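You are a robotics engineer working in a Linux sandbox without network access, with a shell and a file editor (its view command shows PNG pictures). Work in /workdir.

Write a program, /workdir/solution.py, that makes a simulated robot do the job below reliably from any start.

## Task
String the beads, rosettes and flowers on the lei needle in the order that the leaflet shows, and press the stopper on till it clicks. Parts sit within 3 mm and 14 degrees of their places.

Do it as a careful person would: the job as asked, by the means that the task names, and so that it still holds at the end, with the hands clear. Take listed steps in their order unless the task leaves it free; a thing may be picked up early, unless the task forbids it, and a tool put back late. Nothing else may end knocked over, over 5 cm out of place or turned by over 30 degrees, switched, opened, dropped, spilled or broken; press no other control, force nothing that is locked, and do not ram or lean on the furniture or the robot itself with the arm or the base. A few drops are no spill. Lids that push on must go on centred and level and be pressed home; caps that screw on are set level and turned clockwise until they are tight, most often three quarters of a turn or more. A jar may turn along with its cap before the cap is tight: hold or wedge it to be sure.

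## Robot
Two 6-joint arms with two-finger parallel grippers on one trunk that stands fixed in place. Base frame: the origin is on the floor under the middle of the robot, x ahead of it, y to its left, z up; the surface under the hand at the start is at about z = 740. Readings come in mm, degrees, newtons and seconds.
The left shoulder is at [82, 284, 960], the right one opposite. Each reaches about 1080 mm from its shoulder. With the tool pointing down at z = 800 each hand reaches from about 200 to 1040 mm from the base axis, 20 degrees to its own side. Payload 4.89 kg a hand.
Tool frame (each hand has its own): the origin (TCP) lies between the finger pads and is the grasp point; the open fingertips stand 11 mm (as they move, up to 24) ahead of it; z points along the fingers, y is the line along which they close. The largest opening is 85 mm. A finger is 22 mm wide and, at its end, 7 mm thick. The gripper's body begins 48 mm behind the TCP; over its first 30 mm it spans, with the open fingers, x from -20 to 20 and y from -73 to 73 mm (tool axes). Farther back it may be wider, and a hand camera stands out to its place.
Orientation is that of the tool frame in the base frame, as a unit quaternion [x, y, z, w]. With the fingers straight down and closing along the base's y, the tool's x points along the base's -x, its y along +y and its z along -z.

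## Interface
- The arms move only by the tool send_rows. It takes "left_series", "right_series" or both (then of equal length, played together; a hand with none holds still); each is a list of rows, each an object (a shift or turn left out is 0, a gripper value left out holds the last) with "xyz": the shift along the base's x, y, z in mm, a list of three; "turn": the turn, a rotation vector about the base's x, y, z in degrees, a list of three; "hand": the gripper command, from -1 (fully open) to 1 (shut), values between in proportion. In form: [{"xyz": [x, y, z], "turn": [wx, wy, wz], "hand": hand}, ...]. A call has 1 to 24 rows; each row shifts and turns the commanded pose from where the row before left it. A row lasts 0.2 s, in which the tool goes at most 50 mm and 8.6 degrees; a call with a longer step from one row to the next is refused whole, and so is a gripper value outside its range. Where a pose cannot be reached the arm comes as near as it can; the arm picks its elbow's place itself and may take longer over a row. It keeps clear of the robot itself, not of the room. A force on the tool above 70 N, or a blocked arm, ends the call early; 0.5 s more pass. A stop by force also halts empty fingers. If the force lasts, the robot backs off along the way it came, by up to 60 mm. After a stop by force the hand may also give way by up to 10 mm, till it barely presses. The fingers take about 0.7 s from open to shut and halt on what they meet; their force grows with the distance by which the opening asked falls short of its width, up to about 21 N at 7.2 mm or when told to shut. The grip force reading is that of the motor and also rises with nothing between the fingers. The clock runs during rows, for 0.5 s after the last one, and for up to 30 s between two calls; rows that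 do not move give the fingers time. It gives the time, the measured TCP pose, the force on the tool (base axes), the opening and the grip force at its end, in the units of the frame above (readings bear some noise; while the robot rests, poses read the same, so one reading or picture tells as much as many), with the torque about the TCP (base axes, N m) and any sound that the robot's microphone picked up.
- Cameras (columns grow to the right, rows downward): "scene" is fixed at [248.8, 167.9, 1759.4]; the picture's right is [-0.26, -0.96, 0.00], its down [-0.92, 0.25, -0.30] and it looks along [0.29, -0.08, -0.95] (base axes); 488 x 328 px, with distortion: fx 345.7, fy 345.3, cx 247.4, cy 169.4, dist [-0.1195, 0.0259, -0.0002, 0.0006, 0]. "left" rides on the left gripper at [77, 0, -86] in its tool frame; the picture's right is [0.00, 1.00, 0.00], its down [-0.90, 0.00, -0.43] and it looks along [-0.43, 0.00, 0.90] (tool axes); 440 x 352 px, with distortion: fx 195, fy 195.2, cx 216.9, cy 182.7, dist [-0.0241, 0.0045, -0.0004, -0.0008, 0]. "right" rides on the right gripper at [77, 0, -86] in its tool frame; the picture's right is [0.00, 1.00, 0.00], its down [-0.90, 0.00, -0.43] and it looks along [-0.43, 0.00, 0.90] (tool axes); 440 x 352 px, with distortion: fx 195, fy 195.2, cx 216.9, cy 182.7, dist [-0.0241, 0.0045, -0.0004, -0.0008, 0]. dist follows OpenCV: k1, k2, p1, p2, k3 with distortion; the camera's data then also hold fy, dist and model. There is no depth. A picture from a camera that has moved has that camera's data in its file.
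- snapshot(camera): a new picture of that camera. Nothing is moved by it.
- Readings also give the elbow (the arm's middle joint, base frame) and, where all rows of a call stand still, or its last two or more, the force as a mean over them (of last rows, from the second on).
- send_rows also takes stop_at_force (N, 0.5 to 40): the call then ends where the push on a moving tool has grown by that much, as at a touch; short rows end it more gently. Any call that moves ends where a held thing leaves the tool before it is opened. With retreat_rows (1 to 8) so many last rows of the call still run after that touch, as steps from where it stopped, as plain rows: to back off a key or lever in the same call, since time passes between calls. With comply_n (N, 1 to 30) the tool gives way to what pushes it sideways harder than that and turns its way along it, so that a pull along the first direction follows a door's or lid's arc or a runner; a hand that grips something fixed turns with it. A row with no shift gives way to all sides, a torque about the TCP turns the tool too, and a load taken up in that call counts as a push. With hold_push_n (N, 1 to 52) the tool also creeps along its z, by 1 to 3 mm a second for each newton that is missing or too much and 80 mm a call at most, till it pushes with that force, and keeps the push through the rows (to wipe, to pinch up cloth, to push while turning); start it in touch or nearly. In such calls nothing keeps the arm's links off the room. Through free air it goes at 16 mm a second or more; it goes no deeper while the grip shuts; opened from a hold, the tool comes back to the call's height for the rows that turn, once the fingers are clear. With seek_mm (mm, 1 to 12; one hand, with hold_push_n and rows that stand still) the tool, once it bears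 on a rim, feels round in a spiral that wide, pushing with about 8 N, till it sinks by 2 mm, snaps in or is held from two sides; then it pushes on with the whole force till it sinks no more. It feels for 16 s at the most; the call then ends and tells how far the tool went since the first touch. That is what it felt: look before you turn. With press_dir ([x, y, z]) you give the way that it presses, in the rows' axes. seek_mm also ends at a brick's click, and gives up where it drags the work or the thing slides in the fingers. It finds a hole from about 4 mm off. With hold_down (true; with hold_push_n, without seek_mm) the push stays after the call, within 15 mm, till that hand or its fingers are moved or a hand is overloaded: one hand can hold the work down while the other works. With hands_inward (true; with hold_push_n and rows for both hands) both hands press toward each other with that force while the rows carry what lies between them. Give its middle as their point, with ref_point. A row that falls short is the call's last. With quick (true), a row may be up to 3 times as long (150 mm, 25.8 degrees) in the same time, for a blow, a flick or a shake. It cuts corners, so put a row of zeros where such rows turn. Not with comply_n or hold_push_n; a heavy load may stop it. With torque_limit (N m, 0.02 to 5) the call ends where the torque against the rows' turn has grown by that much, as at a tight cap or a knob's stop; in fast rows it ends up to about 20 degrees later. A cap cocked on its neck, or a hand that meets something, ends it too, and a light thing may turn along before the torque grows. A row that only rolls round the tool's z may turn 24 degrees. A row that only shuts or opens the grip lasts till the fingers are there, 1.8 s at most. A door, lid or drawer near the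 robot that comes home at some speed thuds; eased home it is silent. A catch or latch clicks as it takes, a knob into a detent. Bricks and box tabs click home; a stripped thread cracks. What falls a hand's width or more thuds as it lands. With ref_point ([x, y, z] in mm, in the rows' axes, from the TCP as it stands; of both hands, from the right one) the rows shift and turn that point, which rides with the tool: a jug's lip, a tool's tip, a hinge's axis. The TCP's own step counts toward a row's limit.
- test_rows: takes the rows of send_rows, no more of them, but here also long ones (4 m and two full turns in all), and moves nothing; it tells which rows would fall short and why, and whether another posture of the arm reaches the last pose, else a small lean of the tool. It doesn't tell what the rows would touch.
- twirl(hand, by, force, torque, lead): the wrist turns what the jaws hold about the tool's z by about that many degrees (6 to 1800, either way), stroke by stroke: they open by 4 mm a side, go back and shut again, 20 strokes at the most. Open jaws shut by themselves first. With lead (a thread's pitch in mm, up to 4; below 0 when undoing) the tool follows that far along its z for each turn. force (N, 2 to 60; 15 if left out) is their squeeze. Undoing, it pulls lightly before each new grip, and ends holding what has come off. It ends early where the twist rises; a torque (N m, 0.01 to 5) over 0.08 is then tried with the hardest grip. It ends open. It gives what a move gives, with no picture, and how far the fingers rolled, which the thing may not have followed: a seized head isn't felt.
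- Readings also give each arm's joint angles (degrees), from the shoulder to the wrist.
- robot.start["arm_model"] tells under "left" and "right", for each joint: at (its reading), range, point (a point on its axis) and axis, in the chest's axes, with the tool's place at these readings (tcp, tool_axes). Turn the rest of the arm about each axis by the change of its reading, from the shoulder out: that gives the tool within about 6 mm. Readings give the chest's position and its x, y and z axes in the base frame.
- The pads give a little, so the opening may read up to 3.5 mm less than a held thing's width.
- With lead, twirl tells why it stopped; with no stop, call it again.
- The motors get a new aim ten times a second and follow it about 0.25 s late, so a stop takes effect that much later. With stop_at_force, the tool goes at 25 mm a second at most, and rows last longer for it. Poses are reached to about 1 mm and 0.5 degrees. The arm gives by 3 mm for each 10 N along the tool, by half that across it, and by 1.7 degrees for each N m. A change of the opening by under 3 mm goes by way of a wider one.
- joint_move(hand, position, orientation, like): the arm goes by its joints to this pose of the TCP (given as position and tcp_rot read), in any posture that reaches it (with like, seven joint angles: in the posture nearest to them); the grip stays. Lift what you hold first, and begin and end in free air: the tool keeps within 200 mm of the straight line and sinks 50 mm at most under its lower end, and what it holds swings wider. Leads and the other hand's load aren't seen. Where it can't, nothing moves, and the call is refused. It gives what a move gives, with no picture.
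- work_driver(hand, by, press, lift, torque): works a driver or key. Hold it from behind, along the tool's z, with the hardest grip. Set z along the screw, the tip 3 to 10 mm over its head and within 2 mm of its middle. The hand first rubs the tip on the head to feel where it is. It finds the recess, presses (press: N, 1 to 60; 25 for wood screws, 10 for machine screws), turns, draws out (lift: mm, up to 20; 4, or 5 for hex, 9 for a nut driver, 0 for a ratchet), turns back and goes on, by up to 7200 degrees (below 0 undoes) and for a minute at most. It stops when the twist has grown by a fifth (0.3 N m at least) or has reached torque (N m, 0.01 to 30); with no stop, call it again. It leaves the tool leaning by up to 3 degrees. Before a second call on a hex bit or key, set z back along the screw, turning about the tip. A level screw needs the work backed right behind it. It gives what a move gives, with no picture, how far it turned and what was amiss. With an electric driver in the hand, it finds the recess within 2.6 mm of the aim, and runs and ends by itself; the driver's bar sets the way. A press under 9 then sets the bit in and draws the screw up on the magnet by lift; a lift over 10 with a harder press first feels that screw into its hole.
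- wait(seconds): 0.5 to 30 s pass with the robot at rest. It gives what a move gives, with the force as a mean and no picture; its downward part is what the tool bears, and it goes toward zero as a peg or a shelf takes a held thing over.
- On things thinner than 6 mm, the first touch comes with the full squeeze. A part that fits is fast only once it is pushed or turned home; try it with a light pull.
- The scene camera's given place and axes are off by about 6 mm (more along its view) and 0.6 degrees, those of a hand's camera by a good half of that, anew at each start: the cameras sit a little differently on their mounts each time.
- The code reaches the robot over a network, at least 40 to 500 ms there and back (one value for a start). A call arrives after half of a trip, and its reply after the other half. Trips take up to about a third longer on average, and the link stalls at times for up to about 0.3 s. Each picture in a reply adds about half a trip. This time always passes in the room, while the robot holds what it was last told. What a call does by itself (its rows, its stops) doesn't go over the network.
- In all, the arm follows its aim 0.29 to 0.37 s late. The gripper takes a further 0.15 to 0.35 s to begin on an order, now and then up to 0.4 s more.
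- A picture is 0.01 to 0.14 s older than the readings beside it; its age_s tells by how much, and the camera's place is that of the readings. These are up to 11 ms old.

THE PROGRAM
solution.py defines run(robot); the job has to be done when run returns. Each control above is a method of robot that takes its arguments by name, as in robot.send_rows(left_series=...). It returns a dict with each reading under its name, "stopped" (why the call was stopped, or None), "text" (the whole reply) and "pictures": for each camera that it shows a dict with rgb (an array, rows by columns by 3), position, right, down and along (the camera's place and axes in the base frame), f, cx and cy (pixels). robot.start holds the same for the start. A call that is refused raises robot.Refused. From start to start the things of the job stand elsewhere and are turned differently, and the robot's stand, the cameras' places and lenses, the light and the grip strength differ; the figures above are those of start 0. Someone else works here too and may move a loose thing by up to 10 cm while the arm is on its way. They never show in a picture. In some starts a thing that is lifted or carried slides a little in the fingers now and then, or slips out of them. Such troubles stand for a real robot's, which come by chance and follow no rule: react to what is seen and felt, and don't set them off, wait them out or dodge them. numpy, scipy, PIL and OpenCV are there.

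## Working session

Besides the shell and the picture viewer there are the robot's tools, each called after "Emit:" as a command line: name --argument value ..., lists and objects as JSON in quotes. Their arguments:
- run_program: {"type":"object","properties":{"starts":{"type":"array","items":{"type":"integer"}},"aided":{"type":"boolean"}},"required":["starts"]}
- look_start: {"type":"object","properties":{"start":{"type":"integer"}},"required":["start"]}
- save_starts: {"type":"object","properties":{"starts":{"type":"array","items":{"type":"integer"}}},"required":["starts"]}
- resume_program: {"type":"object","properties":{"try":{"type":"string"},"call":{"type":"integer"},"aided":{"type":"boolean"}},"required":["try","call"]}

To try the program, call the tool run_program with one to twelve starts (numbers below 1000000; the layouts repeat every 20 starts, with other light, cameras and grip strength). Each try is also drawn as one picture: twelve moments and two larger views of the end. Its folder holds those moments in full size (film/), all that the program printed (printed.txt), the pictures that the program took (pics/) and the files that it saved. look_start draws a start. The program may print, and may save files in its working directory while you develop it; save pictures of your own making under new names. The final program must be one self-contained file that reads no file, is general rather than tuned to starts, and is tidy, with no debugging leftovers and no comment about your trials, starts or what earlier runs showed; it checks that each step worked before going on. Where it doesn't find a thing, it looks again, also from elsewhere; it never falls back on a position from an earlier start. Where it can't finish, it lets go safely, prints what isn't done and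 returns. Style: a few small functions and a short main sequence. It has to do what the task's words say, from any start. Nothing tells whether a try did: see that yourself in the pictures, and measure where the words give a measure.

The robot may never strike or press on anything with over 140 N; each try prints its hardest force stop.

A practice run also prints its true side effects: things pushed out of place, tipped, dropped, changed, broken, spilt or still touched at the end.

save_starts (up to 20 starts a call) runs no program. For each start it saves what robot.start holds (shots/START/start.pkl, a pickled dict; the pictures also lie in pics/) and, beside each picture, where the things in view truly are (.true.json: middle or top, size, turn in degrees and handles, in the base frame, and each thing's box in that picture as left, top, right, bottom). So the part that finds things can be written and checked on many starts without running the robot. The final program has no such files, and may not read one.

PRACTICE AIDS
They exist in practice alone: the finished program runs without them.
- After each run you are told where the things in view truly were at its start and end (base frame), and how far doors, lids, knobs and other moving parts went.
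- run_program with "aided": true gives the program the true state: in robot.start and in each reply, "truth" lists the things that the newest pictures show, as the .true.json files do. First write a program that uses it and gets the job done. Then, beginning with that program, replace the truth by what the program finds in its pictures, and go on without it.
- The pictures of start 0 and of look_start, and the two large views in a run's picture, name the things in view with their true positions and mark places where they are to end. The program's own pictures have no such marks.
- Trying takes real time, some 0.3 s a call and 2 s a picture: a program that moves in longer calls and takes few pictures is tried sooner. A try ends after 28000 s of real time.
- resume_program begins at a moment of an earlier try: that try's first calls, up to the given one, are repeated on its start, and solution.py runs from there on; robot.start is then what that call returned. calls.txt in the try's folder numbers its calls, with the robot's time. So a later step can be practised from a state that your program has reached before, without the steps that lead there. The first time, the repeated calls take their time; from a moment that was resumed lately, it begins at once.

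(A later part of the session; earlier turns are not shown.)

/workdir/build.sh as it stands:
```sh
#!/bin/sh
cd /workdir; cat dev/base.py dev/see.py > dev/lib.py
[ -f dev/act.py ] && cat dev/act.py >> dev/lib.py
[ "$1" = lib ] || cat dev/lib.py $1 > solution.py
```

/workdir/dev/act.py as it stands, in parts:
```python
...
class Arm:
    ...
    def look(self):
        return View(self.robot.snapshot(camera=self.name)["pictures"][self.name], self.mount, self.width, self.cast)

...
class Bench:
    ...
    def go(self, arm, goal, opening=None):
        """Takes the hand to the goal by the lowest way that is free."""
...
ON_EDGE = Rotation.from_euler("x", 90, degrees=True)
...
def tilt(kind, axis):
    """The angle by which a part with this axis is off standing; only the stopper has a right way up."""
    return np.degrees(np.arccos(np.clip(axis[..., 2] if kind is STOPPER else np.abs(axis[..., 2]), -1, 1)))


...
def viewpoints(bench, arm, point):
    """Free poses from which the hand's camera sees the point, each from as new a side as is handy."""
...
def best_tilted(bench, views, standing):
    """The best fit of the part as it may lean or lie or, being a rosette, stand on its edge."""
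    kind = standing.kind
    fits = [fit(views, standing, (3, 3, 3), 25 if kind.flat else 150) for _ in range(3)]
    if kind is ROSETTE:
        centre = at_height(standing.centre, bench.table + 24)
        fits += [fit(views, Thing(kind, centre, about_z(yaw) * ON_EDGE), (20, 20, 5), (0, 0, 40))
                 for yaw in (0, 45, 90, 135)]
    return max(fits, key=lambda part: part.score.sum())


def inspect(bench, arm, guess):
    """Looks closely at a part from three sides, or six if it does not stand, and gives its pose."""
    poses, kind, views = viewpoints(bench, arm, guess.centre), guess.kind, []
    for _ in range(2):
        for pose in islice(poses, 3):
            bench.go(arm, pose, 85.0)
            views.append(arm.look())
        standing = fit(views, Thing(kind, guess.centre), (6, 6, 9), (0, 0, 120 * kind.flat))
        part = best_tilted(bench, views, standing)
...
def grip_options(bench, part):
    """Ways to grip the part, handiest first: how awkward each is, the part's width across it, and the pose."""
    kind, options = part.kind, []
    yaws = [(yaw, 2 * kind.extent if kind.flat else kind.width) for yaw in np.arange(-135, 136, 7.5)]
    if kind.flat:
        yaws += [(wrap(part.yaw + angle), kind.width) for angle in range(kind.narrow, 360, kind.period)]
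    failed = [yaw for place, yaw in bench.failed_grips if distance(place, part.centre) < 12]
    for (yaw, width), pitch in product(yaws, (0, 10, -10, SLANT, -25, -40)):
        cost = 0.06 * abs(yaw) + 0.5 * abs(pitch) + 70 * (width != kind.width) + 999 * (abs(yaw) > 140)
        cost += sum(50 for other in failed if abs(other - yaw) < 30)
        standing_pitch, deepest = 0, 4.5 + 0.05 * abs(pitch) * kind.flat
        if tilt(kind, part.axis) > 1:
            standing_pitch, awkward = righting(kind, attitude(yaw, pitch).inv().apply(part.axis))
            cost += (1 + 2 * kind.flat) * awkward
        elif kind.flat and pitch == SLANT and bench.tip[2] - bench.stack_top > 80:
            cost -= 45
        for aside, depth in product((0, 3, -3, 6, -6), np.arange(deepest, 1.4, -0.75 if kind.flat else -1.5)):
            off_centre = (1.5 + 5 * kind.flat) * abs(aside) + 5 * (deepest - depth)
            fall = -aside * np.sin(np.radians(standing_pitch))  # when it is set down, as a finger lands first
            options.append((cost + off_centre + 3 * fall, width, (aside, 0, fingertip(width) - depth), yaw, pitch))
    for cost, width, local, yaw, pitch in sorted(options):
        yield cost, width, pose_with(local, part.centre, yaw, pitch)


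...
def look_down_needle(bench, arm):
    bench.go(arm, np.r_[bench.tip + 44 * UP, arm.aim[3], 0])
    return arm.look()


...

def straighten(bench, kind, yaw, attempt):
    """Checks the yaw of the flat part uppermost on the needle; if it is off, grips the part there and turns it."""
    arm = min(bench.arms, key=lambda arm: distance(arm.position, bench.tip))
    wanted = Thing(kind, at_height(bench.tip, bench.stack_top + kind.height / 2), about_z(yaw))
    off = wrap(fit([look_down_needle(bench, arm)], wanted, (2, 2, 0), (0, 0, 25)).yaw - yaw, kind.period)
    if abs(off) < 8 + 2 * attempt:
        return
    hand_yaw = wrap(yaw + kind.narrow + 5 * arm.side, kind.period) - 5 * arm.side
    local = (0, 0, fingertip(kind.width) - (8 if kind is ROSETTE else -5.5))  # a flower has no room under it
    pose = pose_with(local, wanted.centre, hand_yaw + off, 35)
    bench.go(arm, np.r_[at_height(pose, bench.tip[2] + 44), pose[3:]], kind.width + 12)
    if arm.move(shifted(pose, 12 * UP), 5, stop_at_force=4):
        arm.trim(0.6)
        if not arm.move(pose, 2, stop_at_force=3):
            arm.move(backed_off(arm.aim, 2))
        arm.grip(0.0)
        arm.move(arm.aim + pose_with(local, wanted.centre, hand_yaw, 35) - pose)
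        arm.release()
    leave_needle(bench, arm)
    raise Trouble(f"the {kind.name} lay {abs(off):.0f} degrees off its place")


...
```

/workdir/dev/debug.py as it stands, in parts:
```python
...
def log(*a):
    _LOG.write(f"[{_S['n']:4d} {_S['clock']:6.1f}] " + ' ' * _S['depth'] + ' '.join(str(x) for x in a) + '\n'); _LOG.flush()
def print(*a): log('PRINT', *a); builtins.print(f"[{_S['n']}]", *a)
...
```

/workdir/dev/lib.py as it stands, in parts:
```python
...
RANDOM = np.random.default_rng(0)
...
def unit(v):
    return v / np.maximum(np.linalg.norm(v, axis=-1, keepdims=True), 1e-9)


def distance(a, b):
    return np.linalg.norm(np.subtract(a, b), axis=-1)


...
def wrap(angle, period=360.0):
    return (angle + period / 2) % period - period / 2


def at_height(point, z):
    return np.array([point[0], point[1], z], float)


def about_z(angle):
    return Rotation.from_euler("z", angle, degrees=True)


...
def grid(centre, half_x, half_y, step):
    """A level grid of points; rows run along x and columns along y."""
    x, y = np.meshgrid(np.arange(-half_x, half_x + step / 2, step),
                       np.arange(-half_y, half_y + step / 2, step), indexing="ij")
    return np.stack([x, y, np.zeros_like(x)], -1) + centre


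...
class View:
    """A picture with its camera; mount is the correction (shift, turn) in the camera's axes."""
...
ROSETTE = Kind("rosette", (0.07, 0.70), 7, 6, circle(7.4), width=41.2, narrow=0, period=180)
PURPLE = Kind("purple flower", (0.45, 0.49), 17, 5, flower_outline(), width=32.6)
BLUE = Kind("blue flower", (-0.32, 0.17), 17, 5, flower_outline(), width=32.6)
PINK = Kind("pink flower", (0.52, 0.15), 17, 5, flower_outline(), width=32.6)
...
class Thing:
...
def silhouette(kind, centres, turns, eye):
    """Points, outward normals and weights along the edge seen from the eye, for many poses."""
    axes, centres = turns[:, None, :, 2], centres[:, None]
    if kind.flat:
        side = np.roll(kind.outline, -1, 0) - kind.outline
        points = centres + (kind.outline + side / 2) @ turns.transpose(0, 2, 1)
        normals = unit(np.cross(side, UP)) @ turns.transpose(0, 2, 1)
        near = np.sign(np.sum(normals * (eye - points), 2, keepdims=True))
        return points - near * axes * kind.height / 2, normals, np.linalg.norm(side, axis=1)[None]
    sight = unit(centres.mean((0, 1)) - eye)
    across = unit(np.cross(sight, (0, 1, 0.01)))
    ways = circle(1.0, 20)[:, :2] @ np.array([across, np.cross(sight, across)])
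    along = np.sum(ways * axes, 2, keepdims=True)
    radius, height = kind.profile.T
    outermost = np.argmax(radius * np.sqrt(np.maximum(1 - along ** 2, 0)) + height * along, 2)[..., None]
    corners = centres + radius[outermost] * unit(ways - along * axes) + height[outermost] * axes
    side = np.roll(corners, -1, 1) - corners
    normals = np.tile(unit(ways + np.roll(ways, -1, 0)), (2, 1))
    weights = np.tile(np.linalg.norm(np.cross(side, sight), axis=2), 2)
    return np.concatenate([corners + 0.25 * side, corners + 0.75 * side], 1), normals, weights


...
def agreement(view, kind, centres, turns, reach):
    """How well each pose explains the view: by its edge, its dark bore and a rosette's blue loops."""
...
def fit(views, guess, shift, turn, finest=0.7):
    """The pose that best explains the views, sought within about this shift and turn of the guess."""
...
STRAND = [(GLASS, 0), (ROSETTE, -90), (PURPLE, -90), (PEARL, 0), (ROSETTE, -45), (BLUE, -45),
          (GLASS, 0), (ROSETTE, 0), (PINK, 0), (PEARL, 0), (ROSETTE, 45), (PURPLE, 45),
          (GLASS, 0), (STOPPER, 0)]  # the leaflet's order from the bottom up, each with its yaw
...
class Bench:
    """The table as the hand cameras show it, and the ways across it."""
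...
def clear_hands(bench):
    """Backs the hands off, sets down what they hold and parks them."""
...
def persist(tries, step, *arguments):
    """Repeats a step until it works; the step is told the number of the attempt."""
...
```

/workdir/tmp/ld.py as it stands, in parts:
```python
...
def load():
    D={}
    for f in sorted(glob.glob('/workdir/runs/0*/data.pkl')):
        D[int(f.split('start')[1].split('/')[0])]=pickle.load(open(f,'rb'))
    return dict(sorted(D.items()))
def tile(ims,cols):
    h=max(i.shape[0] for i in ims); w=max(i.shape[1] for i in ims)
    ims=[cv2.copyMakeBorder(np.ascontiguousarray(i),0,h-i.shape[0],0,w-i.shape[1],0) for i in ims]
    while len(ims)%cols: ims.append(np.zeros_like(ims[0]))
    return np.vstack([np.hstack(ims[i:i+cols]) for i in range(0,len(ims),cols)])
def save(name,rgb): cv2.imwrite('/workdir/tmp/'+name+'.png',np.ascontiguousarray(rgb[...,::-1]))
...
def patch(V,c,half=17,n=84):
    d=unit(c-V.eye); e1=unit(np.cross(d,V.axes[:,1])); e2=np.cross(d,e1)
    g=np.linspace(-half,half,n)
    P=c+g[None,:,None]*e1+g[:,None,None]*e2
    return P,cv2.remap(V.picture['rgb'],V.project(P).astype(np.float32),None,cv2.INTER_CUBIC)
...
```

```bash
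cd /workdir && cat tmp/ld.py | head -60; ls tmp; grep -n -B2 -A22 "straighten  rosette" runs/019_start37/log.txt | cut -c1-220 | head -64
```

```text
import pickle,glob,sys
sys.path.insert(0,'/workdir/dev')
from lib import *
def load():
    D={}
    for f in sorted(glob.glob('/workdir/runs/0*/data.pkl')):
        D[int(f.split('start')[1].split('/')[0])]=pickle.load(open(f,'rb'))
    return dict(sorted(D.items()))
def tile(ims,cols):
    h=max(i.shape[0] for i in ims); w=max(i.shape[1] for i in ims)
    ims=[cv2.copyMakeBorder(np.ascontiguousarray(i),0,h-i.shape[0],0,w-i.shape[1],0) for i in ims]
    while len(ims)%cols: ims.append(np.zeros_like(ims[0]))
    return np.vstack([np.hstack(ims[i:i+cols]) for i in range(0,len(ims),cols)])
def save(name,rgb): cv2.imwrite('/workdir/tmp/'+name+'.png',np.ascontiguousarray(rgb[...,::-1]))
M=pickle.load(open('/workdir/tmp/mounts.pkl','rb'))
def views(D,s,a): return [View(p,M[s,a][0],85) for p in D[s][a]]
np.set_printoptions(precision=2,suppress=True,linewidth=170)
def current(t,now):
    c=np.array(t['centre'])
    near=[u for u in now if np.linalg.norm(np.array(u['centre'])-c)<12]
    return min(near,key=lambda u:np.linalg.norm(np.array(u['centre'])-c)) if near else t
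def patch(V,c,half=17,n=84):
    d=unit(c-V.eye); e1=unit(np.cross(d,V.axes[:,1])); e2=np.cross(d,e1)
    g=np.linspace(-half,half,n)
    P=c+g[None,:,None]*e1+g[:,None,None]*e2
    return P,cv2.remap(V.picture['rgb'],V.project(P).astype(np.float32),None,cv2.INTER_CUBIC)
import time,warnings; warnings.simplefilter('ignore')
def cast_of(VV,c):
    g=grid(c,100,100,5)
    return np.array([np.nanmedian(median_over(VV,g,lambda v:v.sample(v.hue,g)[...,k])) for k in (0,1)])
def survey(D,s):
    out={}
    for a,side in (('left',1),('right',-1)):
        VV=views(D,s,a); c=cast_of(VV,D[s]['S']+[10,side*203,10])
        for v in VV: v.cast=c
        out[a]=VV
    return out
def kind_of(t,S):
    n=t['name']; c=t['centre']
    if 'flower' in n: return [PINK,PURPLE,BLUE,PURPLE][int((c[0]>S[0]+10)*2+(c[1]-S[1]<-228))]
    return {'glass bead':GLASS,'pearl bead':PEARL,'needle stopper':STOPPER,'ribbon rosette':ROSETTE}.get(n)
a.png
a.py
act_v1.py
act_v3.py
act_v4.py
act_v5.py
b.py
bench20.pkl
bench22.pkl
bench23.pkl
bench24.pkl
bench25.pkl
bench27.pkl
bench28.pkl
bench29.pkl
bench31.pkl
bench32.pkl
bench34.pkl
bench36.pkl
bench39.pkl
calall.py
fitall.py
geo.py
held.py
held2.py
ld.py
leaf.py
m_left0.png
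m_left1.png
m_right0.png
m_right1.png
m_scene0.png
m_scene1.png
mo.py
mont.py
mounts.pkl
ndl.py
o.png
o2.png
ortho.py
picks.py
plan.py
plan2.py
ros.pkl
ros.py
ros2.py
ros3.py
ros4.py
s1.txt
s2.txt
slide.py
stock.py
sum.py
t38.py
tail_drop.py
tail_press.py
tail_twist.py
top.py
top2.py
v1.py
v2.py
v3.py
v4.py
v5.py
v6.py
yaw.py
129-[ 130  231.9]      > l 4  [560.7  10.9 940.5] F [-0.2 -0.1 -0.5] w 53.7 0.1 
130-[ 131  231.9]  =lies_on_top True
131:[ 131  231.9] straighten  rosette -90 0
132-[ 132  233.5]     > l 2  [560.6  10.7 940.6] F [-0.5  0.7  0.4] w 53.7 0.1 
133-[ 133  233.5]  fit pics[51] <rosette [558.51   9.36 786.  ] ax[0. 0. 1.] yaw-111 s[0.84]> d [-2.66 -0.75  0.  ] TRUE err[-1.49 -0.64  0.  ] yaw-89.0 tilt0
134-[ 134  236.0]     > l 6  [564.1  18.7 941.4] F [-1.  -0.2  1.1] w 53.7 0.1 
135-[ 135  241.6]     > l 24 {'stop_at_force': 4} [564.5  18.2 825.4] F [0.1 0.  1.3] w 53.7 0.0 
136-[ 136  243.3]     > l 4 {'stop_at_force': 4} [565.2  17.7 811. ] F [-0.1 -0.7 -0.4] w 53.7 0.1 
137-[ 137  244.5]     > l 2  [562.9  18.5 808.8] F [-0.3  0.6  0.6] w 53.7 0.0 
138-[ 138  245.8]     > l 2  [563.7  17.4 810.2] F [0.4 0.2 0.3] w 53.7 0.0 
139-[ 139  248.1]     > l 7 {'stop_at_force': 3} [563.6  17.3 797.5] F [-0.6 -0.3  0.3] w 53.7 0.1 
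140-[ 140  250.3]     > l 2  [563.7  17.4 797.8] F [-0.1  0.  -0.8] w 44.7 35.3 
141-[ 141  252.0]     > l 4  [561.2  18.1 797.7] F [-3.4  0.4  3.6] w 44.7 35.6 
142-[ 142  253.6]     > l 2  [562.   18.8 796.9] F [ 0.6 -1.1  0.2] w 57.1 0.0 
143-[ 143  256.3]     > l 9  [561.9  16.9 937.9] F [ 0.7 -0.2 -0.7] w 57.1 0.1 
144-[ 143  256.3] PRINT Trying again: the rosette lay 21 degrees off its place.
145:[ 143  256.3] straighten  rosette -90 1
146-[ 144  258.3]     > l 6  [561.4   9.8 940.5] F [-0.4  0.1 -0.5] w 57.1 0.0 
147-[ 145  258.3]  fit pics[52] <rosette [562.01  11.58 786.  ] ax[0. 0. 1.] yaw-68 s[0.92]> d [0.84 1.47 0.  ] TRUE err[1.01 0.58 0.  ] yaw-67.0 tilt0
148-[ 146  261.1]     > l 6  [558.5  17.1 941.5] F [ 1.1  0.3 -0.3] w 53.7 0.1 
149-[ 147  266.7]     > l 24 {'stop_at_force': 4} [559.2  17.2 825.4] F [ 0.3  0.5 -0.3] w 53.7 0.1 
150-[ 148  268.3]     > l 4 {'stop_at_force': 4} [558.5  16.2 811.2] F [0.  0.4 0.8] w 53.7 0.1 
151-[ 149  269.6]     > l 2  [558.7  17.6 808.5] F [-0.8 -1.1  0.1] w 53.7 0.1 
152-[ 150  271.9]     > l 7 {'stop_at_force': 3} [558.   18.3 796.6] F [ 0.  -0.6 -0.1] w 53.7 0.1 
153-[ 151  274.1]     > l 2  [558.1  18.5 796.5] F [-0.7  0.4 -1. ] w 41.9 35.5 
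154-[ 152  275.8]     > l 4  [560.4  19.5 797.3] F [ 0.4  0.3 -1.2] w 41.9 36.0 
155-[ 153  277.4]     > l 2  [560.4  19.4 797.2] F [-0.5  0.2 -0.2] w 54.3 0.0 
156-[ 154  280.1]     > l 9  [560.7  17.  939.8] F [-0.2 -0.1  0.2] w 54.3 0.2 
157-[ 154  280.1] PRINT Trying again: the rosette lay 22 degrees off its place.
158:[ 154  280.1] straighten  rosette -90 2
159-[ 155  282.1]     > l 6  [561.   10.2 939.4] F [0.6 0.1 0.1] w 54.3 0.1 
160-[ 156  282.1]  fit pics[53] <rosette [561.18  11.88 786.  ] ax[0. 0. 1.] yaw-88 s[0.88]> d [0.01 1.77 0.  ] TRUE err[1.18 0.88 0.  ] yaw-89.0 tilt0
161-[ 156  282.1] fetch  purple flower
162-[ 157  285.6]     > l 11  [456.9 401.8 967.9] F [-0.2 -0.4  0.3] w 54.3 0.1 
163-[ 157  285.6]  inspect  right <purple flower [ 521.  -259.5  761. ] ax[0. 0. 1.] yaw0 s0.15>
164-[ 158  288.1]      > r 7  [ 594.6 -333.9  805.6] F [ 0.7 -0.8  1.4] w 85.2 0.1 
165-[ 160  291.2]      > r 9  [ 594.3 -175.9  830.1] F [-0.6  0.1 -0.4] w 85.2 0.1 
166-[ 162  294.4]      > r 10  [ 489.5 -196.8  811.9] F [ 0.6  0.5 -0.2] w 85.2 0.1 
167-[ 163  294.4]  =inspect pics[54, 55, 56] <purple flower [ 519.89 -259.96  762.13] ax[0. 0. 1.] yaw34 s[0.8  0.82 0.66]> TRUE err[-0.11  1.04  1.13] yaw-56.0 tilt0 gain 0.003
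168-[ 163  294.4]  pick  right <purple flower [ 519.89 -259.96  762.13] ax[0. 0. 1.] yaw34 s[0.8  0.82 0.66]>
169-[ 163  294.4]   =choose_grip [[ 512.76 -258.62  777.68  -10.63   25.  ],32.6]
170-[ 164  297.7]      > r 6  [ 498.7 -258.5  808.7] F [0.1 0.2 0.4] w 45.2 0.1 
171-[ 165  299.1]      > r 3  [ 506.3 -259.4  791.5] F [-0.5  1.  -0.2] w 45.2 0.1 
172-[ 166  300.4]      > r 2  [ 507.6 -258.   790.5] F [-0.9 -0.2 -0.5] w 45.2 0.0 
173-[ 167  301.6]      > r 2  [ 506.7 -256.5  789.4] F [ 0.5 -0.9 -0.2] w 45.2 0.0 
174-[ 168  302.9]      > r 2  [ 507.3 -257.1  790.2] F [ 0.2 -0.5  0.6] w 45.2 0.2 
175-[ 169  302.9]   fit pics[57] <purple flower [ 519.1  -259.94  762.13] ax[0. 0. 1.] yaw34 s[0.63]> d [-0.79  0.02  0.  ] TRUE err[-0.9   1.06  1.13] yaw-56.0 tilt0
176-[ 170  305.4]      > r 6 {'stop_at_force': 4} [ 512.2 -259.3  778.8] F [-0.6  0.4  0.2] w 45.2 0.1 
177-[ 171  306.7]      > r 2  [ 512.8 -258.5  777.7] F [-0.6  0.1  0.4] w 45.2 0.2 
178-[ 172  308.9]      > r 2  [ 512.7 -258.5  777.7] F [ 0.5 -0.2  1.3] w 32.4 36.7 
179-[ 173  310.6]      > r 4  [ 512.9 -258.3  790.9] F [-0.9  0.1  1.3] w 32.4 35.9 
180-[ 174  312.3]      > r 4  [ 499.5 -255.2  814.8] F [ 0.  -0.1 -0.4] w 32.4 35.3 
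--
413-[ 371  670.8]      > l 2  [562.5  10.8 940.5] F [ 0.8  0.4 -0.3] w 54.6 0.1 
414-[ 372  670.8]  =lies_on_top True
415:[ 372  670.8] straighten  rosette -45 0
416-[ 373  672.4]     > l 2  [562.5  10.8 940.5] F [-0.3 -0.5 -0.3] w 54.6 0.0 
417-[ 374  672.4]  fit pics[117] <rosette [560.64  11.42 811.  ] ax[0. 0. 1.] yaw-67 s[1.22]> d [-0.81  0.    0.  ] TRUE err[0.64 0.42 0.  ] yaw-67.0 tilt0
418-[ 375  674.9]     > l 6  [558.5  18.6 940.2] F [ 0.   0.6 -0.2] w 53.9 0.0 
419-[ 376  680.4]     > l 23 {'stop_at_force': 4} [557.2  18.6 835.3] F [-0.4 -0.6  0.5] w 53.9 0.1 
420-[ 377  681.6]     > l 2  [557.7  19.7 834. ] F [ 0.1  0.9 -0.4] w 53.9 0.0 
421-[ 378  682.9]     > l 2  [559.2  18.5 834.2] F [-0.6 -0.1  0.3] w 53.9 0.1 
422-[ 379  684.1]     > l 2  [558.7  19.1 834.5] F [ 0.5 -0.4 -0.2] w 53.9 0.1 
423-[ 380  686.4]     > l 7 {'stop_at_force': 3} [559.2  18.5 822.9] F [ 0.  -0.2  0.2] w 53.9 0.1 
```

```bash
cd /workdir/tmp && python - <<'E'
from ld import *
R=pickle.load(open('../runs/019_start37/pics.pkl','rb')); P=R['pics']
ims=[cv2.resize(P[i]['rgb'][60:300,100:340],None,fx=2,fy=2,interpolation=cv2.INTER_CUBIC) for i in (51,52,53,117)]
R2=pickle.load(open('../runs/019_start38/pics.pkl','rb')); P2=R2['pics']
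for i in (166,167):
    V=View(P2[i],R2['mount']['right']); ims.append(cv2.resize(patch(V,np.array([752,-175,766.]),45,120)[1],(480,480),interpolation=cv2.INTER_CUBIC))
save('o',tile(ims,3))
E
```

```text
(no output)
```

View /workdir/tmp/o.png

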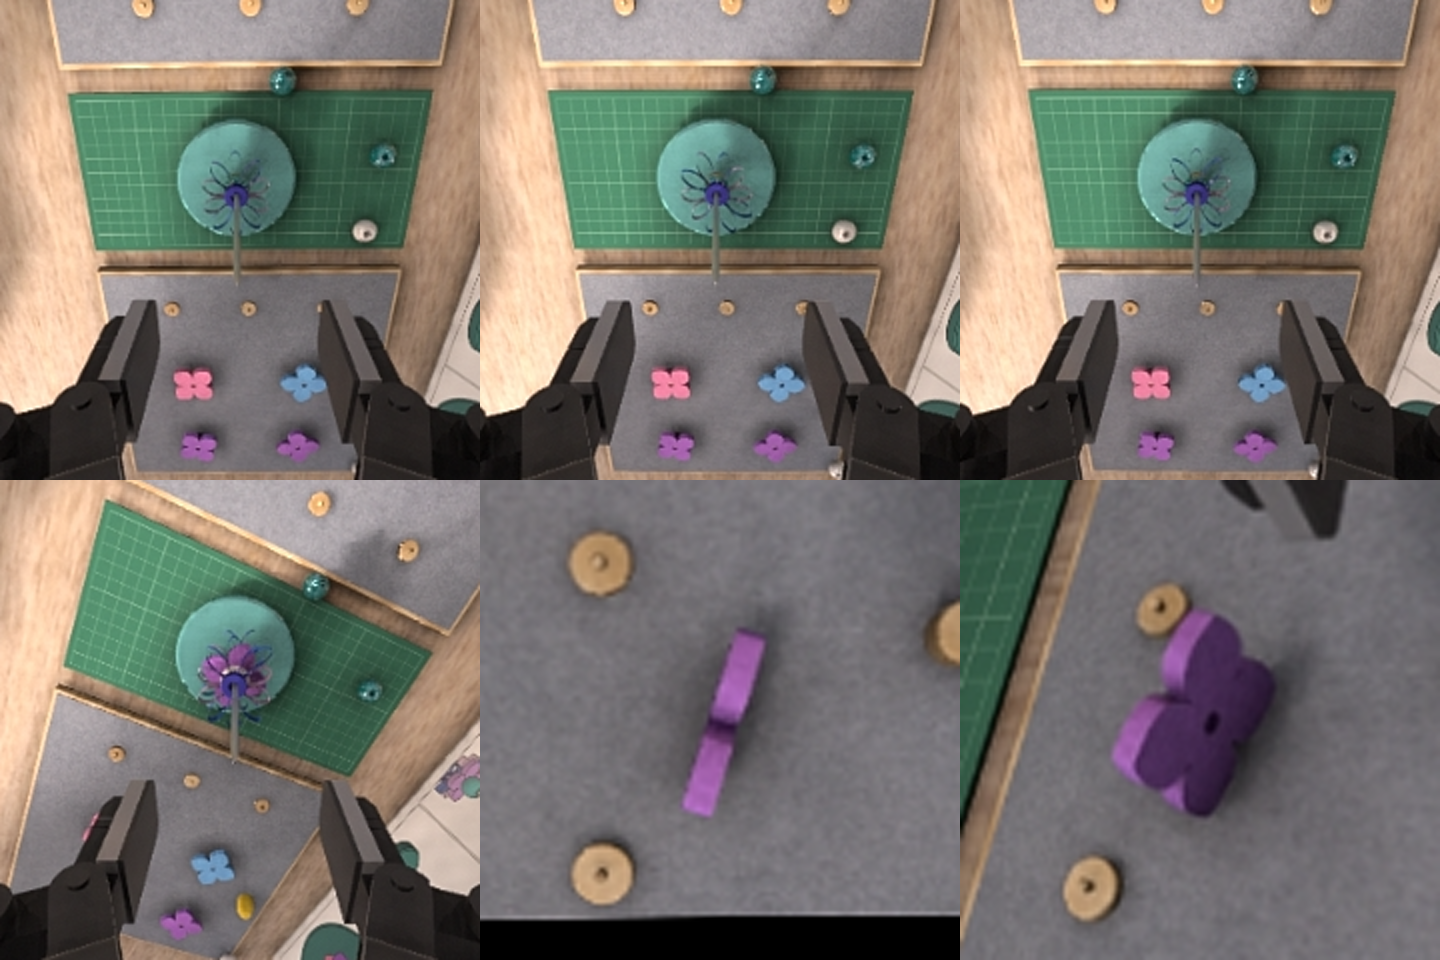

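```bash
cd /workdir/tmp && cat > top3.py <<'E'
from ld import *
import re,glob
rows=[]
for run in sorted(glob.glob('../runs/019_*')+glob.glob('../runs/017_*')):
    R=pickle.load(open(run+'/pics.pkl','rb')); P=R['pics']; L=open(run+'/log.txt').read().split('\n')
    stand=None; n=0
    for i,l in enumerate(L):
        m=re.search(r'fit pics\[.*?\] <needle stand \[(.*?)\]',l)
        if m and l.count(',')>0: stand=np.array(m.group(1).split(),float)
        m=re.search(r'\[ *(\d+) .*=lies_on_top True',l)
        if m:
            call=int(m.group(1)); j=i-1
            while 'lies_on_top ' not in L[j]: j-=1
            arm,name=re.search(r'lies_on_top +(\w+) (\w+)',L[j]).groups()
            if name not in('rosette','purple','blue','pink'): continue
            p=[q for q in P if q['call']==call][0]
            key='rosette' if name=='rosette' else 'flower'
            T=[t for t in p['truth'] if key in t['name'] and 'board' not in t['name'] and t['centre'][2]>780]
            if not T: continue
            t=max(T,key=lambda t:t['centre'][2])
            rows.append((run[-7:],name,{k:v for k,v in p.items() if k!='truth'},R['mount'][arm],R['cast'][arm],stand,t))
pickle.dump(rows,open('top3.pkl','wb')); print(len(rows))
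E
python top3.py && cat > top4.py <<'E'
from ld import *
K=dict(rosette=ROSETTE,purple=PURPLE,blue=BLUE,pink=PINK)
for run,name,p,mount,cast,stand,t in pickle.load(open('top3.pkl','rb')):
    if name!='rosette': continue
    V=View(p,mount,54,cast); k=K[name]; c=at_height(stand,t['centre'][2])
    offs=np.arange(-45,46,1.); sh=grid(c,2,2,.5).reshape(-1,3)
    S=np.array([agreement(V,k,sh,np.tile(about_z(t['yaw']+o).as_matrix(),(len(sh),1,1)),0.7).max() for o in offs])
    far=np.abs(offs)>8
    f=[wrap(fit([V],Thing(k,c,about_z(t['yaw']+RANDOM.uniform(-20,20))),(2,2,0),(0,0,25)).yaw-t['yaw'],180) for _ in range(10)]
    print(run,t['centre'][2],'best',offs[S.argmax()],round(S.max(),2),'rival',offs[far][S[far].argmax()],round(S[far].max(),2),'bad fits',int((np.abs(f)>5).sum()))
E
python top4.py
```

```text
95
start20 786.0 best 1.0 0.79 rival -23.0 0.71 bad fits 0
start20 811.0 best 0.0 1.28 rival -32.0 0.97 bad fits 0
start20 835.0 best 0.0 1.38 rival -35.0 1.08 bad fits 0
start20 860.0 best 0.0 1.22 rival -34.0 0.97 bad fits 0
start24 786.0 best 0.0 0.97 rival -32.0 0.9 bad fits 0
start24 811.0 best 1.0 1.16 rival -28.0 0.98 bad fits 0
start24 836.0 best 1.0 1.29 rival -32.0 1.08 bad fits 0
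start24 860.0 best -1.0 1.17 rival -35.0 0.92 bad fits 0
start25 786.0 best 0.0 0.91 rival -34.0 0.79 bad fits 0
start25 811.0 best 0.0 1.33 rival -33.0 1.01 bad fits 0
start25 835.0 best 0.0 1.32 rival 35.0 1.13 bad fits 0
start25 860.0 best -1.0 1.43 rival -34.0 1.04 bad fits 0
start26 786.0 best 1.0 0.75 rival -32.0 0.65 bad fits 0
start26 811.0 best 0.0 1.03 rival -30.0 0.89 bad fits 0
start26 836.0 best 0.0 1.29 rival -35.0 1.05 bad fits 0
start26 860.0 best -1.0 1.18 rival -35.0 0.94 bad fits 0
start29 786.0 best 1.0 0.66 rival 29.0 0.57 bad fits 10
start29 811.0 best 1.0 1.2 rival -28.0 0.98 bad fits 0
start29 835.0 best 1.0 1.23 rival 34.0 1.01 bad fits 0
start29 860.0 best 0.0 1.26 rival -34.0 1.01 bad fits 0
start30 786.0 best -1.0 0.79 rival -31.0 0.69 bad fits 0
start30 811.0 best 0.0 1.24 rival -28.0 0.91 bad fits 0
start30 835.0 best 0.0 1.22 rival 35.0 1.05 bad fits 0
start30 860.0 best 0.0 1.32 rival -33.0 0.94 bad fits 0
start31 786.0 best 1.0 1.01 rival 36.0 0.79 bad fits 0
start31 811.0 best 0.0 1.16 rival 33.0 0.91 bad fits 0
start31 835.0 best -2.0 1.32 rival 35.0 1.07 bad fits 0
start31 860.0 best 0.0 1.23 rival -35.0 0.93 bad fits 0
start33 786.0 best 0.0 0.82 rival 33.0 0.69 bad fits 0
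start33 811.0 best 1.0 1.2 rival -27.0 0.96 bad fits 0
start33 835.0 best 0.0 1.16 rival 35.0 1.02 bad fits 0
start33 860.0 best 0.0 1.24 rival 33.0 0.94 bad fits 0
start30 786.0 best -1.0 0.79 rival -34.0 0.75 bad fits 0
start30 811.0 best 1.0 1.14 rival 9.0 1.0 bad fits 0
start30 835.0 best -1.0 1.22 rival 34.0 1.01 bad fits 0
start30 860.0 best 0.0 1.44 rival -34.0 1.08 bad fits 0
start35 786.0 best -1.0 0.94 rival 33.0 0.81 bad fits 0
start35 811.0 best 0.0 1.17 rival 33.0 0.95 bad fits 0
start35 835.0 best 0.0 1.33 rival 34.0 1.24 bad fits 0
start35 860.0 best 0.0 1.32 rival -35.0 1.03 bad fits 0
start37 786.0 best -1.0 0.77 rival -36.0 0.73 bad fits 10
start37 811.0 best 0.0 1.23 rival 33.0 1.01 bad fits 0
start37 835.0 best -1.0 1.27 rival -32.0 1.13 bad fits 0
start37 860.0 best 0.0 1.42 rival 32.0 1.11 bad fits 0
start38 786.0 best 0.0 0.81 rival 9.0 0.71 bad fits 0
start38 811.0 best -1.0 1.29 rival 32.0 1.07 bad fits 0
start38 835.0 best 0.0 1.17 rival 29.0 1.12 bad fits 0
start38 860.0 best 0.0 1.32 rival -34.0 1.07 bad fits 0
```

```bash
cd /workdir && python - <<'E'
p='dev/act.py'; s=open(p).read()
s=s.replace('''    """The best fit of the part as it may lean or lie or, being a rosette, stand on its edge."""
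    kind = standing.kind
    fits = [fit(views, standing, (3, 3, 3), 25 if kind.flat else 150) for _ in range(3)]
    if kind is ROSETTE:
        centre = at_height(standing.centre, bench.table + 24)
        fits += [fit(views, Thing(kind, centre, about_z(yaw) * ON_EDGE), (20, 20, 5), (0, 0, 40))
                 for yaw in (0, 45, 90, 135)]
    return max(fits, key=lambda part: part.score.sum())


def inspect(bench, arm, guess):
    """Looks closely at a part from three sides, or six if it does not stand, and gives its pose."""
    poses, kind, views = viewpoints(bench, arm, guess.centre), guess.kind, []
    for _ in range(2):
        for pose in islice(poses, 3):
            bench.go(arm, pose, 85.0)
            views.append(arm.look())
''','''    """The best fit of the part as it may lean or lie or, being flat, stand on its edge."""
    kind = standing.kind
    fits = [fit(views, standing, (3, 3, 3), 25 if kind.flat else 150) for _ in range(3)]
    if kind.flat:
        centre, on_edge = at_height(standing.centre, bench.table + 5 + kind.width / 2), ON_EDGE * about_z(kind.narrow)
        fits += [fit(views, Thing(kind, centre, about_z(yaw) * on_edge), (20, 20, 6), (0, 0, 40))
                 for yaw in (0, 45, 90, 135)]
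    return max(fits, key=lambda part: part.score.sum())


def three_views(bench, arm, poses):
    for pose in islice(poses, 3):
        bench.go(arm, pose, 85.0)
        yield arm.look()


def inspect(bench, arm, guess):
    """Looks closely at a part from three sides, or six if it does not stand, and gives its pose."""
    poses, kind, views = viewpoints(bench, arm, guess.centre), guess.kind, []
    for _ in range(2):
        views += three_views(bench, arm, poses)
''')
s=s.replace('''    if kind.flat:
        yaws += [(wrap(part.yaw + angle)''','''    if kind.flat and tilt(kind, part.axis) < 50:
        yaws += [(wrap(part.yaw + angle)''')
s=s.replace('''def straighten(bench, kind, yaw, attempt):
    """Checks the yaw of the flat part uppermost on the needle; if it is off, grips the part there and turns it."""
    arm = min(bench.arms, key=lambda arm: distance(arm.position, bench.tip))
    wanted = Thing(kind, at_height(bench.tip, bench.stack_top + kind.height / 2), about_z(yaw))
    off = wrap(fit([look_down_needle(bench, arm)], wanted, (2, 2, 0), (0, 0, 25)).yaw - yaw, kind.period)
    if abs(off) < 8 + 2 * attempt:
        return
''','''def yaw_miss(bench, arm, wanted, within):
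    """How far the part on the needle is turned from its place, or 0 if that is little; in doubt it looks closely."""
    def miss_in(views, search):
        miss = wrap(fit(views, wanted, (2, 2, 0), (0, 0, search)).yaw - wanted.yaw, wanted.kind.period)
        return miss * (abs(miss) > within)

    if not miss_in([look_down_needle(bench, arm)], 25):
        return 0
    return miss_in(list(three_views(bench, arm, viewpoints(bench, arm, wanted.centre))), 60)


def straighten(bench, kind, yaw, attempt):
    """Checks the yaw of the flat part uppermost on the needle; if it is off, grips the part there and turns it."""
    arm = min(bench.arms, key=lambda arm: distance(arm.position, bench.tip))
    wanted = Thing(kind, at_height(bench.tip, bench.stack_top + kind.height / 2), about_z(yaw))
    if not (off := yaw_miss(bench, arm, wanted, 8 + 2 * attempt)):
        return
''')
open(p,'w').write(s)
E
./build.sh lib; cat tmp/tail_press.py; cd tmp; cat > edge.py <<'E'
from ld import *
import types
R=pickle.load(open('../runs/019_start38/pics.pkl','rb')); P=R['pics']
b=types.SimpleNamespace(table=740.05)
ids=[p['id'] for p in P if p['call'] in (561,563,565,589,591,593,614,616,618,639,641,643,689,691,693,718,720,722)]
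print(ids)
for k in range(0,len(ids),3):
    V=[View(P[i],R['mount']['right'],85,R['cast']['right']) for i in ids[k:k+3]]
    t=time.time()
    st=fit(V,Thing(PURPLE,np.array([757,-175,761.])),(6,6,9),(0,0,120)); p=best_tilted(b,V,st)
    print(st.score,p.centre,p.axis,p.score,round(time.time()-t,1))
E
python edge.py
```

```text
def _job(robot):
    D = pickle.load(open('/workdir/runs/015_start22/pics.pkl', 'rb'))
    bench = Bench(robot)
    for a in bench.arms: a.mount, a.cast, a.opening = D['mount'][a.name], D['cast'][a.name], a.width
    bench.table, bench.middle = 739.85, np.array([770., 10, 739.85])
    bench.stand = Thing(DISC, np.array([759.81, 9.66, 750.85])); bench.strung = [k for k, _ in STRAND]
    def tr():
        bench.arms[0].look(); bench.arms[1].look(); log([t for t in _S['truth'] if 'stopper' in t['name']])
    for attempt in range(3):
        try: press_home(bench, attempt)
        except Trouble as t: print(t)
        bench.arms[0].look(); log([t for t in _S['truth'] if 'stopper' in t['name'] or 'stand' in t['name']])
_run = _job
[166, 167, 168, 181, 182, 183, 195, 196, 197, 209, 210, 211, 237, 238, 239, 252, 253, 254]
[0.34 0.28 0.22] [ 750.98 -175.1   776.55] [ 0.14 -0.05  0.99] [0.34 0.31 0.25] 1.5
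[0.32 0.23 0.23] [ 751.83 -175.31  765.79] [0.28 0.96 0.  ] [0.17 0.28 0.43] 1.5
[0.33 0.25 0.18] [ 752.37 -175.35  765.95] [-0.32 -0.95  0.  ] [0.09 0.6  0.16] 1.5
[0.16 0.44 0.11] [ 751.9  -175.68  765.74] [0.3  0.95 0.  ] [0.15 0.28 0.4 ] 1.5
[0.3  0.3  0.38] [ 753.81 -175.22  760.66] [-0.52 -0.09  0.85] [0.29 0.39 0.36] 1.5
[0.26 0.33 0.14] [ 752.92 -175.78  760.96] [-0.3   0.08  0.95] [0.29 0.34 0.18] 1.5
```

```bash
cd /workdir/tmp && cat > insp_data.py <<'E'
from ld import *
import re,glob
K={k.name:k for k in (ROSETTE,PURPLE,BLUE,PINK)}
rows=[]
for run in sorted(glob.glob('../runs/019_*')+glob.glob('../runs/018_*')+glob.glob('../runs/017_*')[:3]):
    R=pickle.load(open(run+'/pics.pkl','rb')); P=R['pics']; L=open(run+'/log.txt').read().split('\n')
    for i,l in enumerate(L):
        m=re.search(r'\[ *(\d+) .*\] +inspect +(\w+) <([a-z ]+) \[(.*?)\]',l)
        if not m or m.group(3) not in K: continue
        c0=int(m.group(1)); j=i+1
        while j<len(L)-1 and '=inspect' not in L[j] and 'PRINT' not in L[j]: j+=1
        c1=int(L[j][1:5]); pics=[p for p in P if c0<p['call']<=c1]
        g=np.array(m.group(4).split(),float); key='rosette' if m.group(3)=='rosette' else 'flower'
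        if len(pics)<3: continue
        T=[t for t in pics[0]['truth'] if key in t['name'] and 'board' not in t['name']]
        if not T: continue
        t=min(T,key=lambda t:distance(t['centre'],g))
        if distance(t['centre'],g)>25: continue
        rows.append((run[-11:],c0,m.group(3),[{k:v for k,v in p.items() if k!='truth'} for p in pics],R['mount'][m.group(2)],R['cast'][m.group(2)],g,t))
pickle.dump(rows,open('insp.pkl','wb')); print(len(rows), sum(r[-1].get('tilt',0)>5 for r in rows))
E
python insp_data.py
cat > insp.py <<'E'
from ld import *
import types,sys
K={k.name:k for k in (ROSETTE,PURPLE,BLUE,PINK)}
b=types.SimpleNamespace(table=740.05); E={'rosette':[],'flower':[]}
for run,c0,name,pics,mount,cast,g,t in pickle.load(open('insp.pkl','rb')):
    kind=K[name]
    for n in (3,6):
        V=[View(p,mount,85,cast) for p in pics[:n]]
        st=fit(V,Thing(kind,g),(6,6,9),(0,0,120)); p=best_tilted(b,V,st); gain=p.score.mean()-st.score.mean()
        if gain<0.035 or tilt(kind,p.axis)<7: p=st; break
    err=p.centre-t['centre']; tl=tilt(kind,p.axis); tt=min(t.get('tilt',0),180-t.get('tilt',0)); ok=np.median(p.score)>=(0.7 if kind is ROSETTE else .28)
    dy=wrap(p.yaw-t['yaw'],kind.period)
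    if tt<3 and tl<1 and ok and np.abs(err).max()<3: E['rosette' if kind is ROSETTE else 'flower'].append([*err,dy,np.median(p.score),gain])
    else: print(run,c0,name[:7],len(V),'tilt',tt,round(tl),'err',err,'dy',round(dy),'med',np.median(p.score).round(2),'gain',gain.round(2),'' if ok else 'REJ')
for k,e in E.items(): e=np.array(e); print(k,len(e),'mean',e.mean(0),'sd',e.std(0),'min',e.min(0),'max',e.max(0))
E
python insp.py > insp_old.txt & 
cd /workdir; mkdir -p tmp/new && python - <<'E'
s=open('dev/see.py').read()
old=s[s.index("    axes, centres = turns[:, None, :, 2], centres[:, None]\n    if kind.flat:"):s.index("    across = unit(np.cross(sight, (0, 1, 0.01)))")]
new='''    sight = unit(centres.mean(0) - eye)
    axes, centres = turns[:, None, :, 2], centres[:, None]
    if kind.flat:
        corners = kind.outline @ turns.transpose(0, 2, 1)
        side = np.roll(corners, -1, 1) - corners
        points, facing = centres + corners + side / 2, np.sign(np.sum(axes * (eye - centres), 2, keepdims=True))
        outward = facing * np.cross(side, unit(eye - points))
        face = np.sign(np.sum(outward * axes, 2, keepdims=True))
        return points + face * axes * kind.height / 2, unit(outward), np.linalg.norm(outward, axis=2)
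'''
open('tmp/new/see.py','w').write(s.replace(old,new))
E
sleep 3; cat dev/base.py tmp/new/see.py dev/act.py > tmp/new/lib.py; cd tmp; sed 's#/workdir/dev#/workdir/tmp/new#' ld.py > new/ld.py; cp insp.py new/insp.py; python new/insp.py > insp_new.txt; wait; cat insp_old.txt; echo; cat insp_new.txt
```

```text
223 64
Still running in the background as job /tmp/bash_jobs.1000/7df34290e02f (pid 32414).
```

```bash
cd /workdir/tmp; cat /tmp/bash_jobs.1000/7df34290e02f/stderr | tail -5; python - <<'E'
import re
def rd(f):
    d={};tail=[]
    for l in open(f):
        w=l.split()
        if w[0] in('rosette','flower'): tail.append(l.strip()); continue
        d[w[0][:3]+w[0][-2:],w[1],w[2][:3]]=re.sub(r'\s+',' ',' '.join(w[3:]))
    return d,tail
a,ta=rd('insp_old.txt'); b,tb=rd('insp_new.txt')
def bad(s):
    if s is None: return False
    m=re.search(r'tilt (\S+) (\S+) err \[(.*?)\]',s); e=max(abs(float(x)) for x in m.group(3).split())
    return 'REJ' in s or e>2.2 or abs(float(m.group(1))-float(m.group(2)))>7
for k in sorted(set(a)|set(b)):
    if bad(a.get(k)) or bad(b.get(k)): print(*k,'\n   O',a.get(k),'\n   N',b.get(k))
print(len(a),len(b)); print(*ta,*tb,sep='\n')
E
```

```text
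01826 501 blu 
   O fl 3 tilt 9 0 err [-0.79 0.53 0.56] dy -2 med 0.77 gain 0.03 
   N fl 3 tilt 9 0 err [-0.75 0.6 0.6 ] dy -2 med 0.8 gain 0.03
01830 151 ros 
   O 3 tilt 90 90 err [-0.21 0.98 0.54] dy 6 med 1.17 gain 0.27 
   N 3 tilt 90 76 err [-0.16 -0.1 -1.21] dy -2 med 1.13 gain 0.39
01830 836 ros 
   O 6 tilt 90 90 err [ 0.44 -0.98 -0.03] dy -6 med 1.05 gain 0.47 
   N 6 tilt 90 80 err [ 1.18 -1.58 -0.81] dy -3 med 1.09 gain 0.68
01835 236 pur 
   O 3 tilt 10 0 err [-1.12 0.76 0.27] dy 0 med 0.91 gain 0.02 
   N 3 tilt 10 0 err [-1.1 0.79 0.27] dy 0 med 0.92 gain 0.03
01837 900 ros 
   O 6 tilt 90 90 err [ 0.66 0.78 -0.3 ] dy -1 med 1.13 gain 0.33 
   N 6 tilt 90 79 err [ 0.75 0.42 -0.51] dy -1 med 1.07 gain 0.51
01935 187 ros 
   O 6 tilt 90 80 err [-1.47 -0.02 -0.07] dy 1 med 0.82 gain 0.3 
   N 6 tilt 90 81 err [-1.35 -0.41 -1.12] dy 3 med 1.06 gain 0.49
01938 559 pur 
   O 3 tilt 90 0 err [-0.89 -0.28 10.74] dy -23 med 0.28 gain 0.02 REJ 
   N 3 tilt 90 90 err [-0.11 -0.48 0.1 ] dy 0 med 0.55 gain 0.3
01938 587 pur 
   O 3 tilt 90 0 err [-0.78 0.73 10.81] dy -22 med 0.23 gain 0.03 REJ 
   N 3 tilt 90 90 err [ 0.01 -0.3 0.25] dy -1 med 0.55 gain 0.31
01938 612 pur 
   O 3 tilt 90 0 err [-0.74 0.49 10.83] dy -24 med 0.25 gain 0.03 REJ 
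   N 3 tilt 90 90 err [ 0.07 -0.55 0.08] dy 0 med 0.55 gain 0.33
01938 637 pur 
   O 3 tilt 90 90 err [-0.02 -0.67 -0.08] dy -1 med 0.27 gain 0.04 REJ 
   N 3 tilt 90 90 err [-0.13 -0.47 0.26] dy 0 med 0.55 gain 0.34
01938 662 pur 
   O 3 tilt 90 0 err [-1.62 -3.54 0.15] dy 37 med 0.24 gain 0.03 REJ 
   N 3 tilt 90 90 err [-0.18 -0.38 0.17] dy 0 med 0.54 gain 0.32
01938 687 pur 
   O 3 tilt 90 0 err [ 0.93 -0.32 -5.77] dy -21 med 0.31 gain 0.02 
   N 3 tilt 90 90 err [-0.06 -0.38 -0.15] dy 0 med 0.62 gain 0.26
01938 716 pur 
   O 3 tilt 90 0 err [-0.82 0.55 11.05] dy -23 med 0.24 gain 0.01 REJ 
   N 3 tilt 90 90 err [-0.11 -0.48 0.39] dy 0 med 0.54 gain 0.31
63 63
rosette 87 mean [ 0.32 -0.11  0.35 -0.04  1.82  0.01] sd [0.85 0.52 0.38 0.3  0.1  0.02] min [-1.99 -1.32 -0.48 -0.71  1.51 -0.  ] max [1.45 0.84 1.   0.68 2.05 0.11]
flower 73 mean [-0.42  0.08  1.09 -0.1   0.76  0.01] sd [0.53 0.53 0.38 0.76 0.07 0.01] min [-1.55 -1.08 -0.38 -1.99  0.65  0.  ] max [0.9  1.18 1.91 2.29 0.94 0.03]
rosette 87 mean [ 0.31 -0.11  0.36 -0.03  1.84  0.01] sd [0.85 0.53 0.39 0.29 0.1  0.02] min [-1.96 -1.32 -0.51 -0.73  1.52  0.  ] max [1.47 0.8  1.44 0.66 2.08 0.11]
flower 73 mean [-0.43  0.07  1.09 -0.1   0.78  0.01] sd [0.54 0.53 0.39 0.73 0.07 0.  ] min [-1.55 -1.05 -0.3  -1.78  0.67  0.  ] max [0.89 1.21 2.   2.2  0.96 0.03]
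```

```bash
cd /workdir && cp tmp/new/see.py dev/see.py && cat > tmp/tail_rest.py <<'E'

def _job(robot):
    bench = Bench(robot); bench.strung = [k for k, _ in STRAND[:11]]
    persist(3, bench.first_look)
    for kind, yaw in STRAND[11:]:
        persist(8, add_to_strand, bench, kind, yaw)
        if kind.flat:
            persist(4, straighten, bench, kind, yaw)
        bench.strung.append(kind)
    persist(3, press_home, bench); clear_hands(bench)
_run = _job
_thread = thread
def thread(bench, arm, yaw): return _thread(bench, arm, yaw + 17 * arm.held.kind.flat)
E
./build.sh "dev/debug.py tmp/tail_rest.py" && python -c "import solution" && rm -f log.txt; sed -n 538,544p runs/019_start38/calls.txt | cut -c1-200
```

```text
538 934.5 s send_rows
539 935.5 s send_rows
540 937.2 s send_rows
541 939.9 s send_rows
542 942.3 s send_rows
543 942.4 s snapshot
544 942.7 s snapshot
```

Emit:
resume_program --try "019_start38" --call 541 --aided true

```text
start 38: the program ran to its end; ended at 1212 s after 169 calls; force stops 0; side effects: none; picture: runs/020_start38/film.png
truly, at the start (base frame, mm): glass bead middle [647.0, 27.0, 748.0], turned -68.0 degrees; ribbon rosette middle [770.0, 149.0, 762.0], turned -73.0 degrees; lei flower middle [670.0, -311.0, 761.0], turned -56.0 degrees; pearl bead middle [839.0, -328.0, 757.0], turned -127.0 degrees; ribbon rosette middle [770.0, 241.0, 762.0], turned -22.0 degrees; lei flower middle [770.0, -226.0, 761.0], turned -5.0 degrees; glass bead middle [837.0, 112.0, 757.0], turned -173.0 degrees; ribbon rosette middle [670.0, 149.0, 762.0], turned 29.0 degrees; lei flower middle [670.0, -226.0, 761.0], turned 46.0 degrees; pearl bead middle [567.0, -226.0, 747.0], turned 133.0 degrees; ribbon rosette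 middle [670.0, 241.0, 762.0], turned 80.0 degrees; lei flower middle [770.0, -311.0, 761.0], turned 97.0 degrees; glass bead middle [786.0, -55.0, 750.0], turned 36.0 degrees; needle stopper middle [601.0, -320.0, 760.0], turned 162.0 degrees; strand petal board middle [720.0, -243.0, 751.0], turned -90.0 degrees; strand rosette board middle [720.0, 163.0, 751.0], turned -90.0 degrees
truly, at the end (base frame, mm): glass bead middle [711.0, -39.0, 825.0], turned 17.0 degrees; ribbon rosette middle [711.0, -39.0, 835.0], turned 179.0 degrees; lei flower middle [711.0, -40.0, 791.0], turned -4.0 degrees; ribbon rosette middle [711.0, -40.0, 860.0], turned 37.0 degrees; lei flower middle [711.0, -40.0, 816.0], turned -48.0 degrees; glass bead middle [712.0, -40.0, 875.0], turned -174.0 degrees; ribbon rosette middle [711.0, -40.0, 786.0], turned -94.0 degrees; lei flower middle [711.0, -39.0, 841.0], turned 2.0 degrees; pearl bead middle [712.0, -40.0, 850.0], turned 136.0 degrees; ribbon rosette middle [711.0, -40.0, 810.0], turned -48.0 degrees; lei flower middle [712.0, -40.0, 865.0], turned -47.0 degrees; needle stopper middle [711.0, -40.0, 895.0], turned 166.0 degrees; strand petal board middle [720.0, -243.0, 751.0], turned -90.0 degrees; strand rosette board middle [720.0, 163.0, 751.0], turned -90.0 degrees; lei needle stand middle [711.0, -40.0, 820.0], turned -90.0 degrees
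[107] Trying again: the purple flower lay 16 degrees off its place.
```

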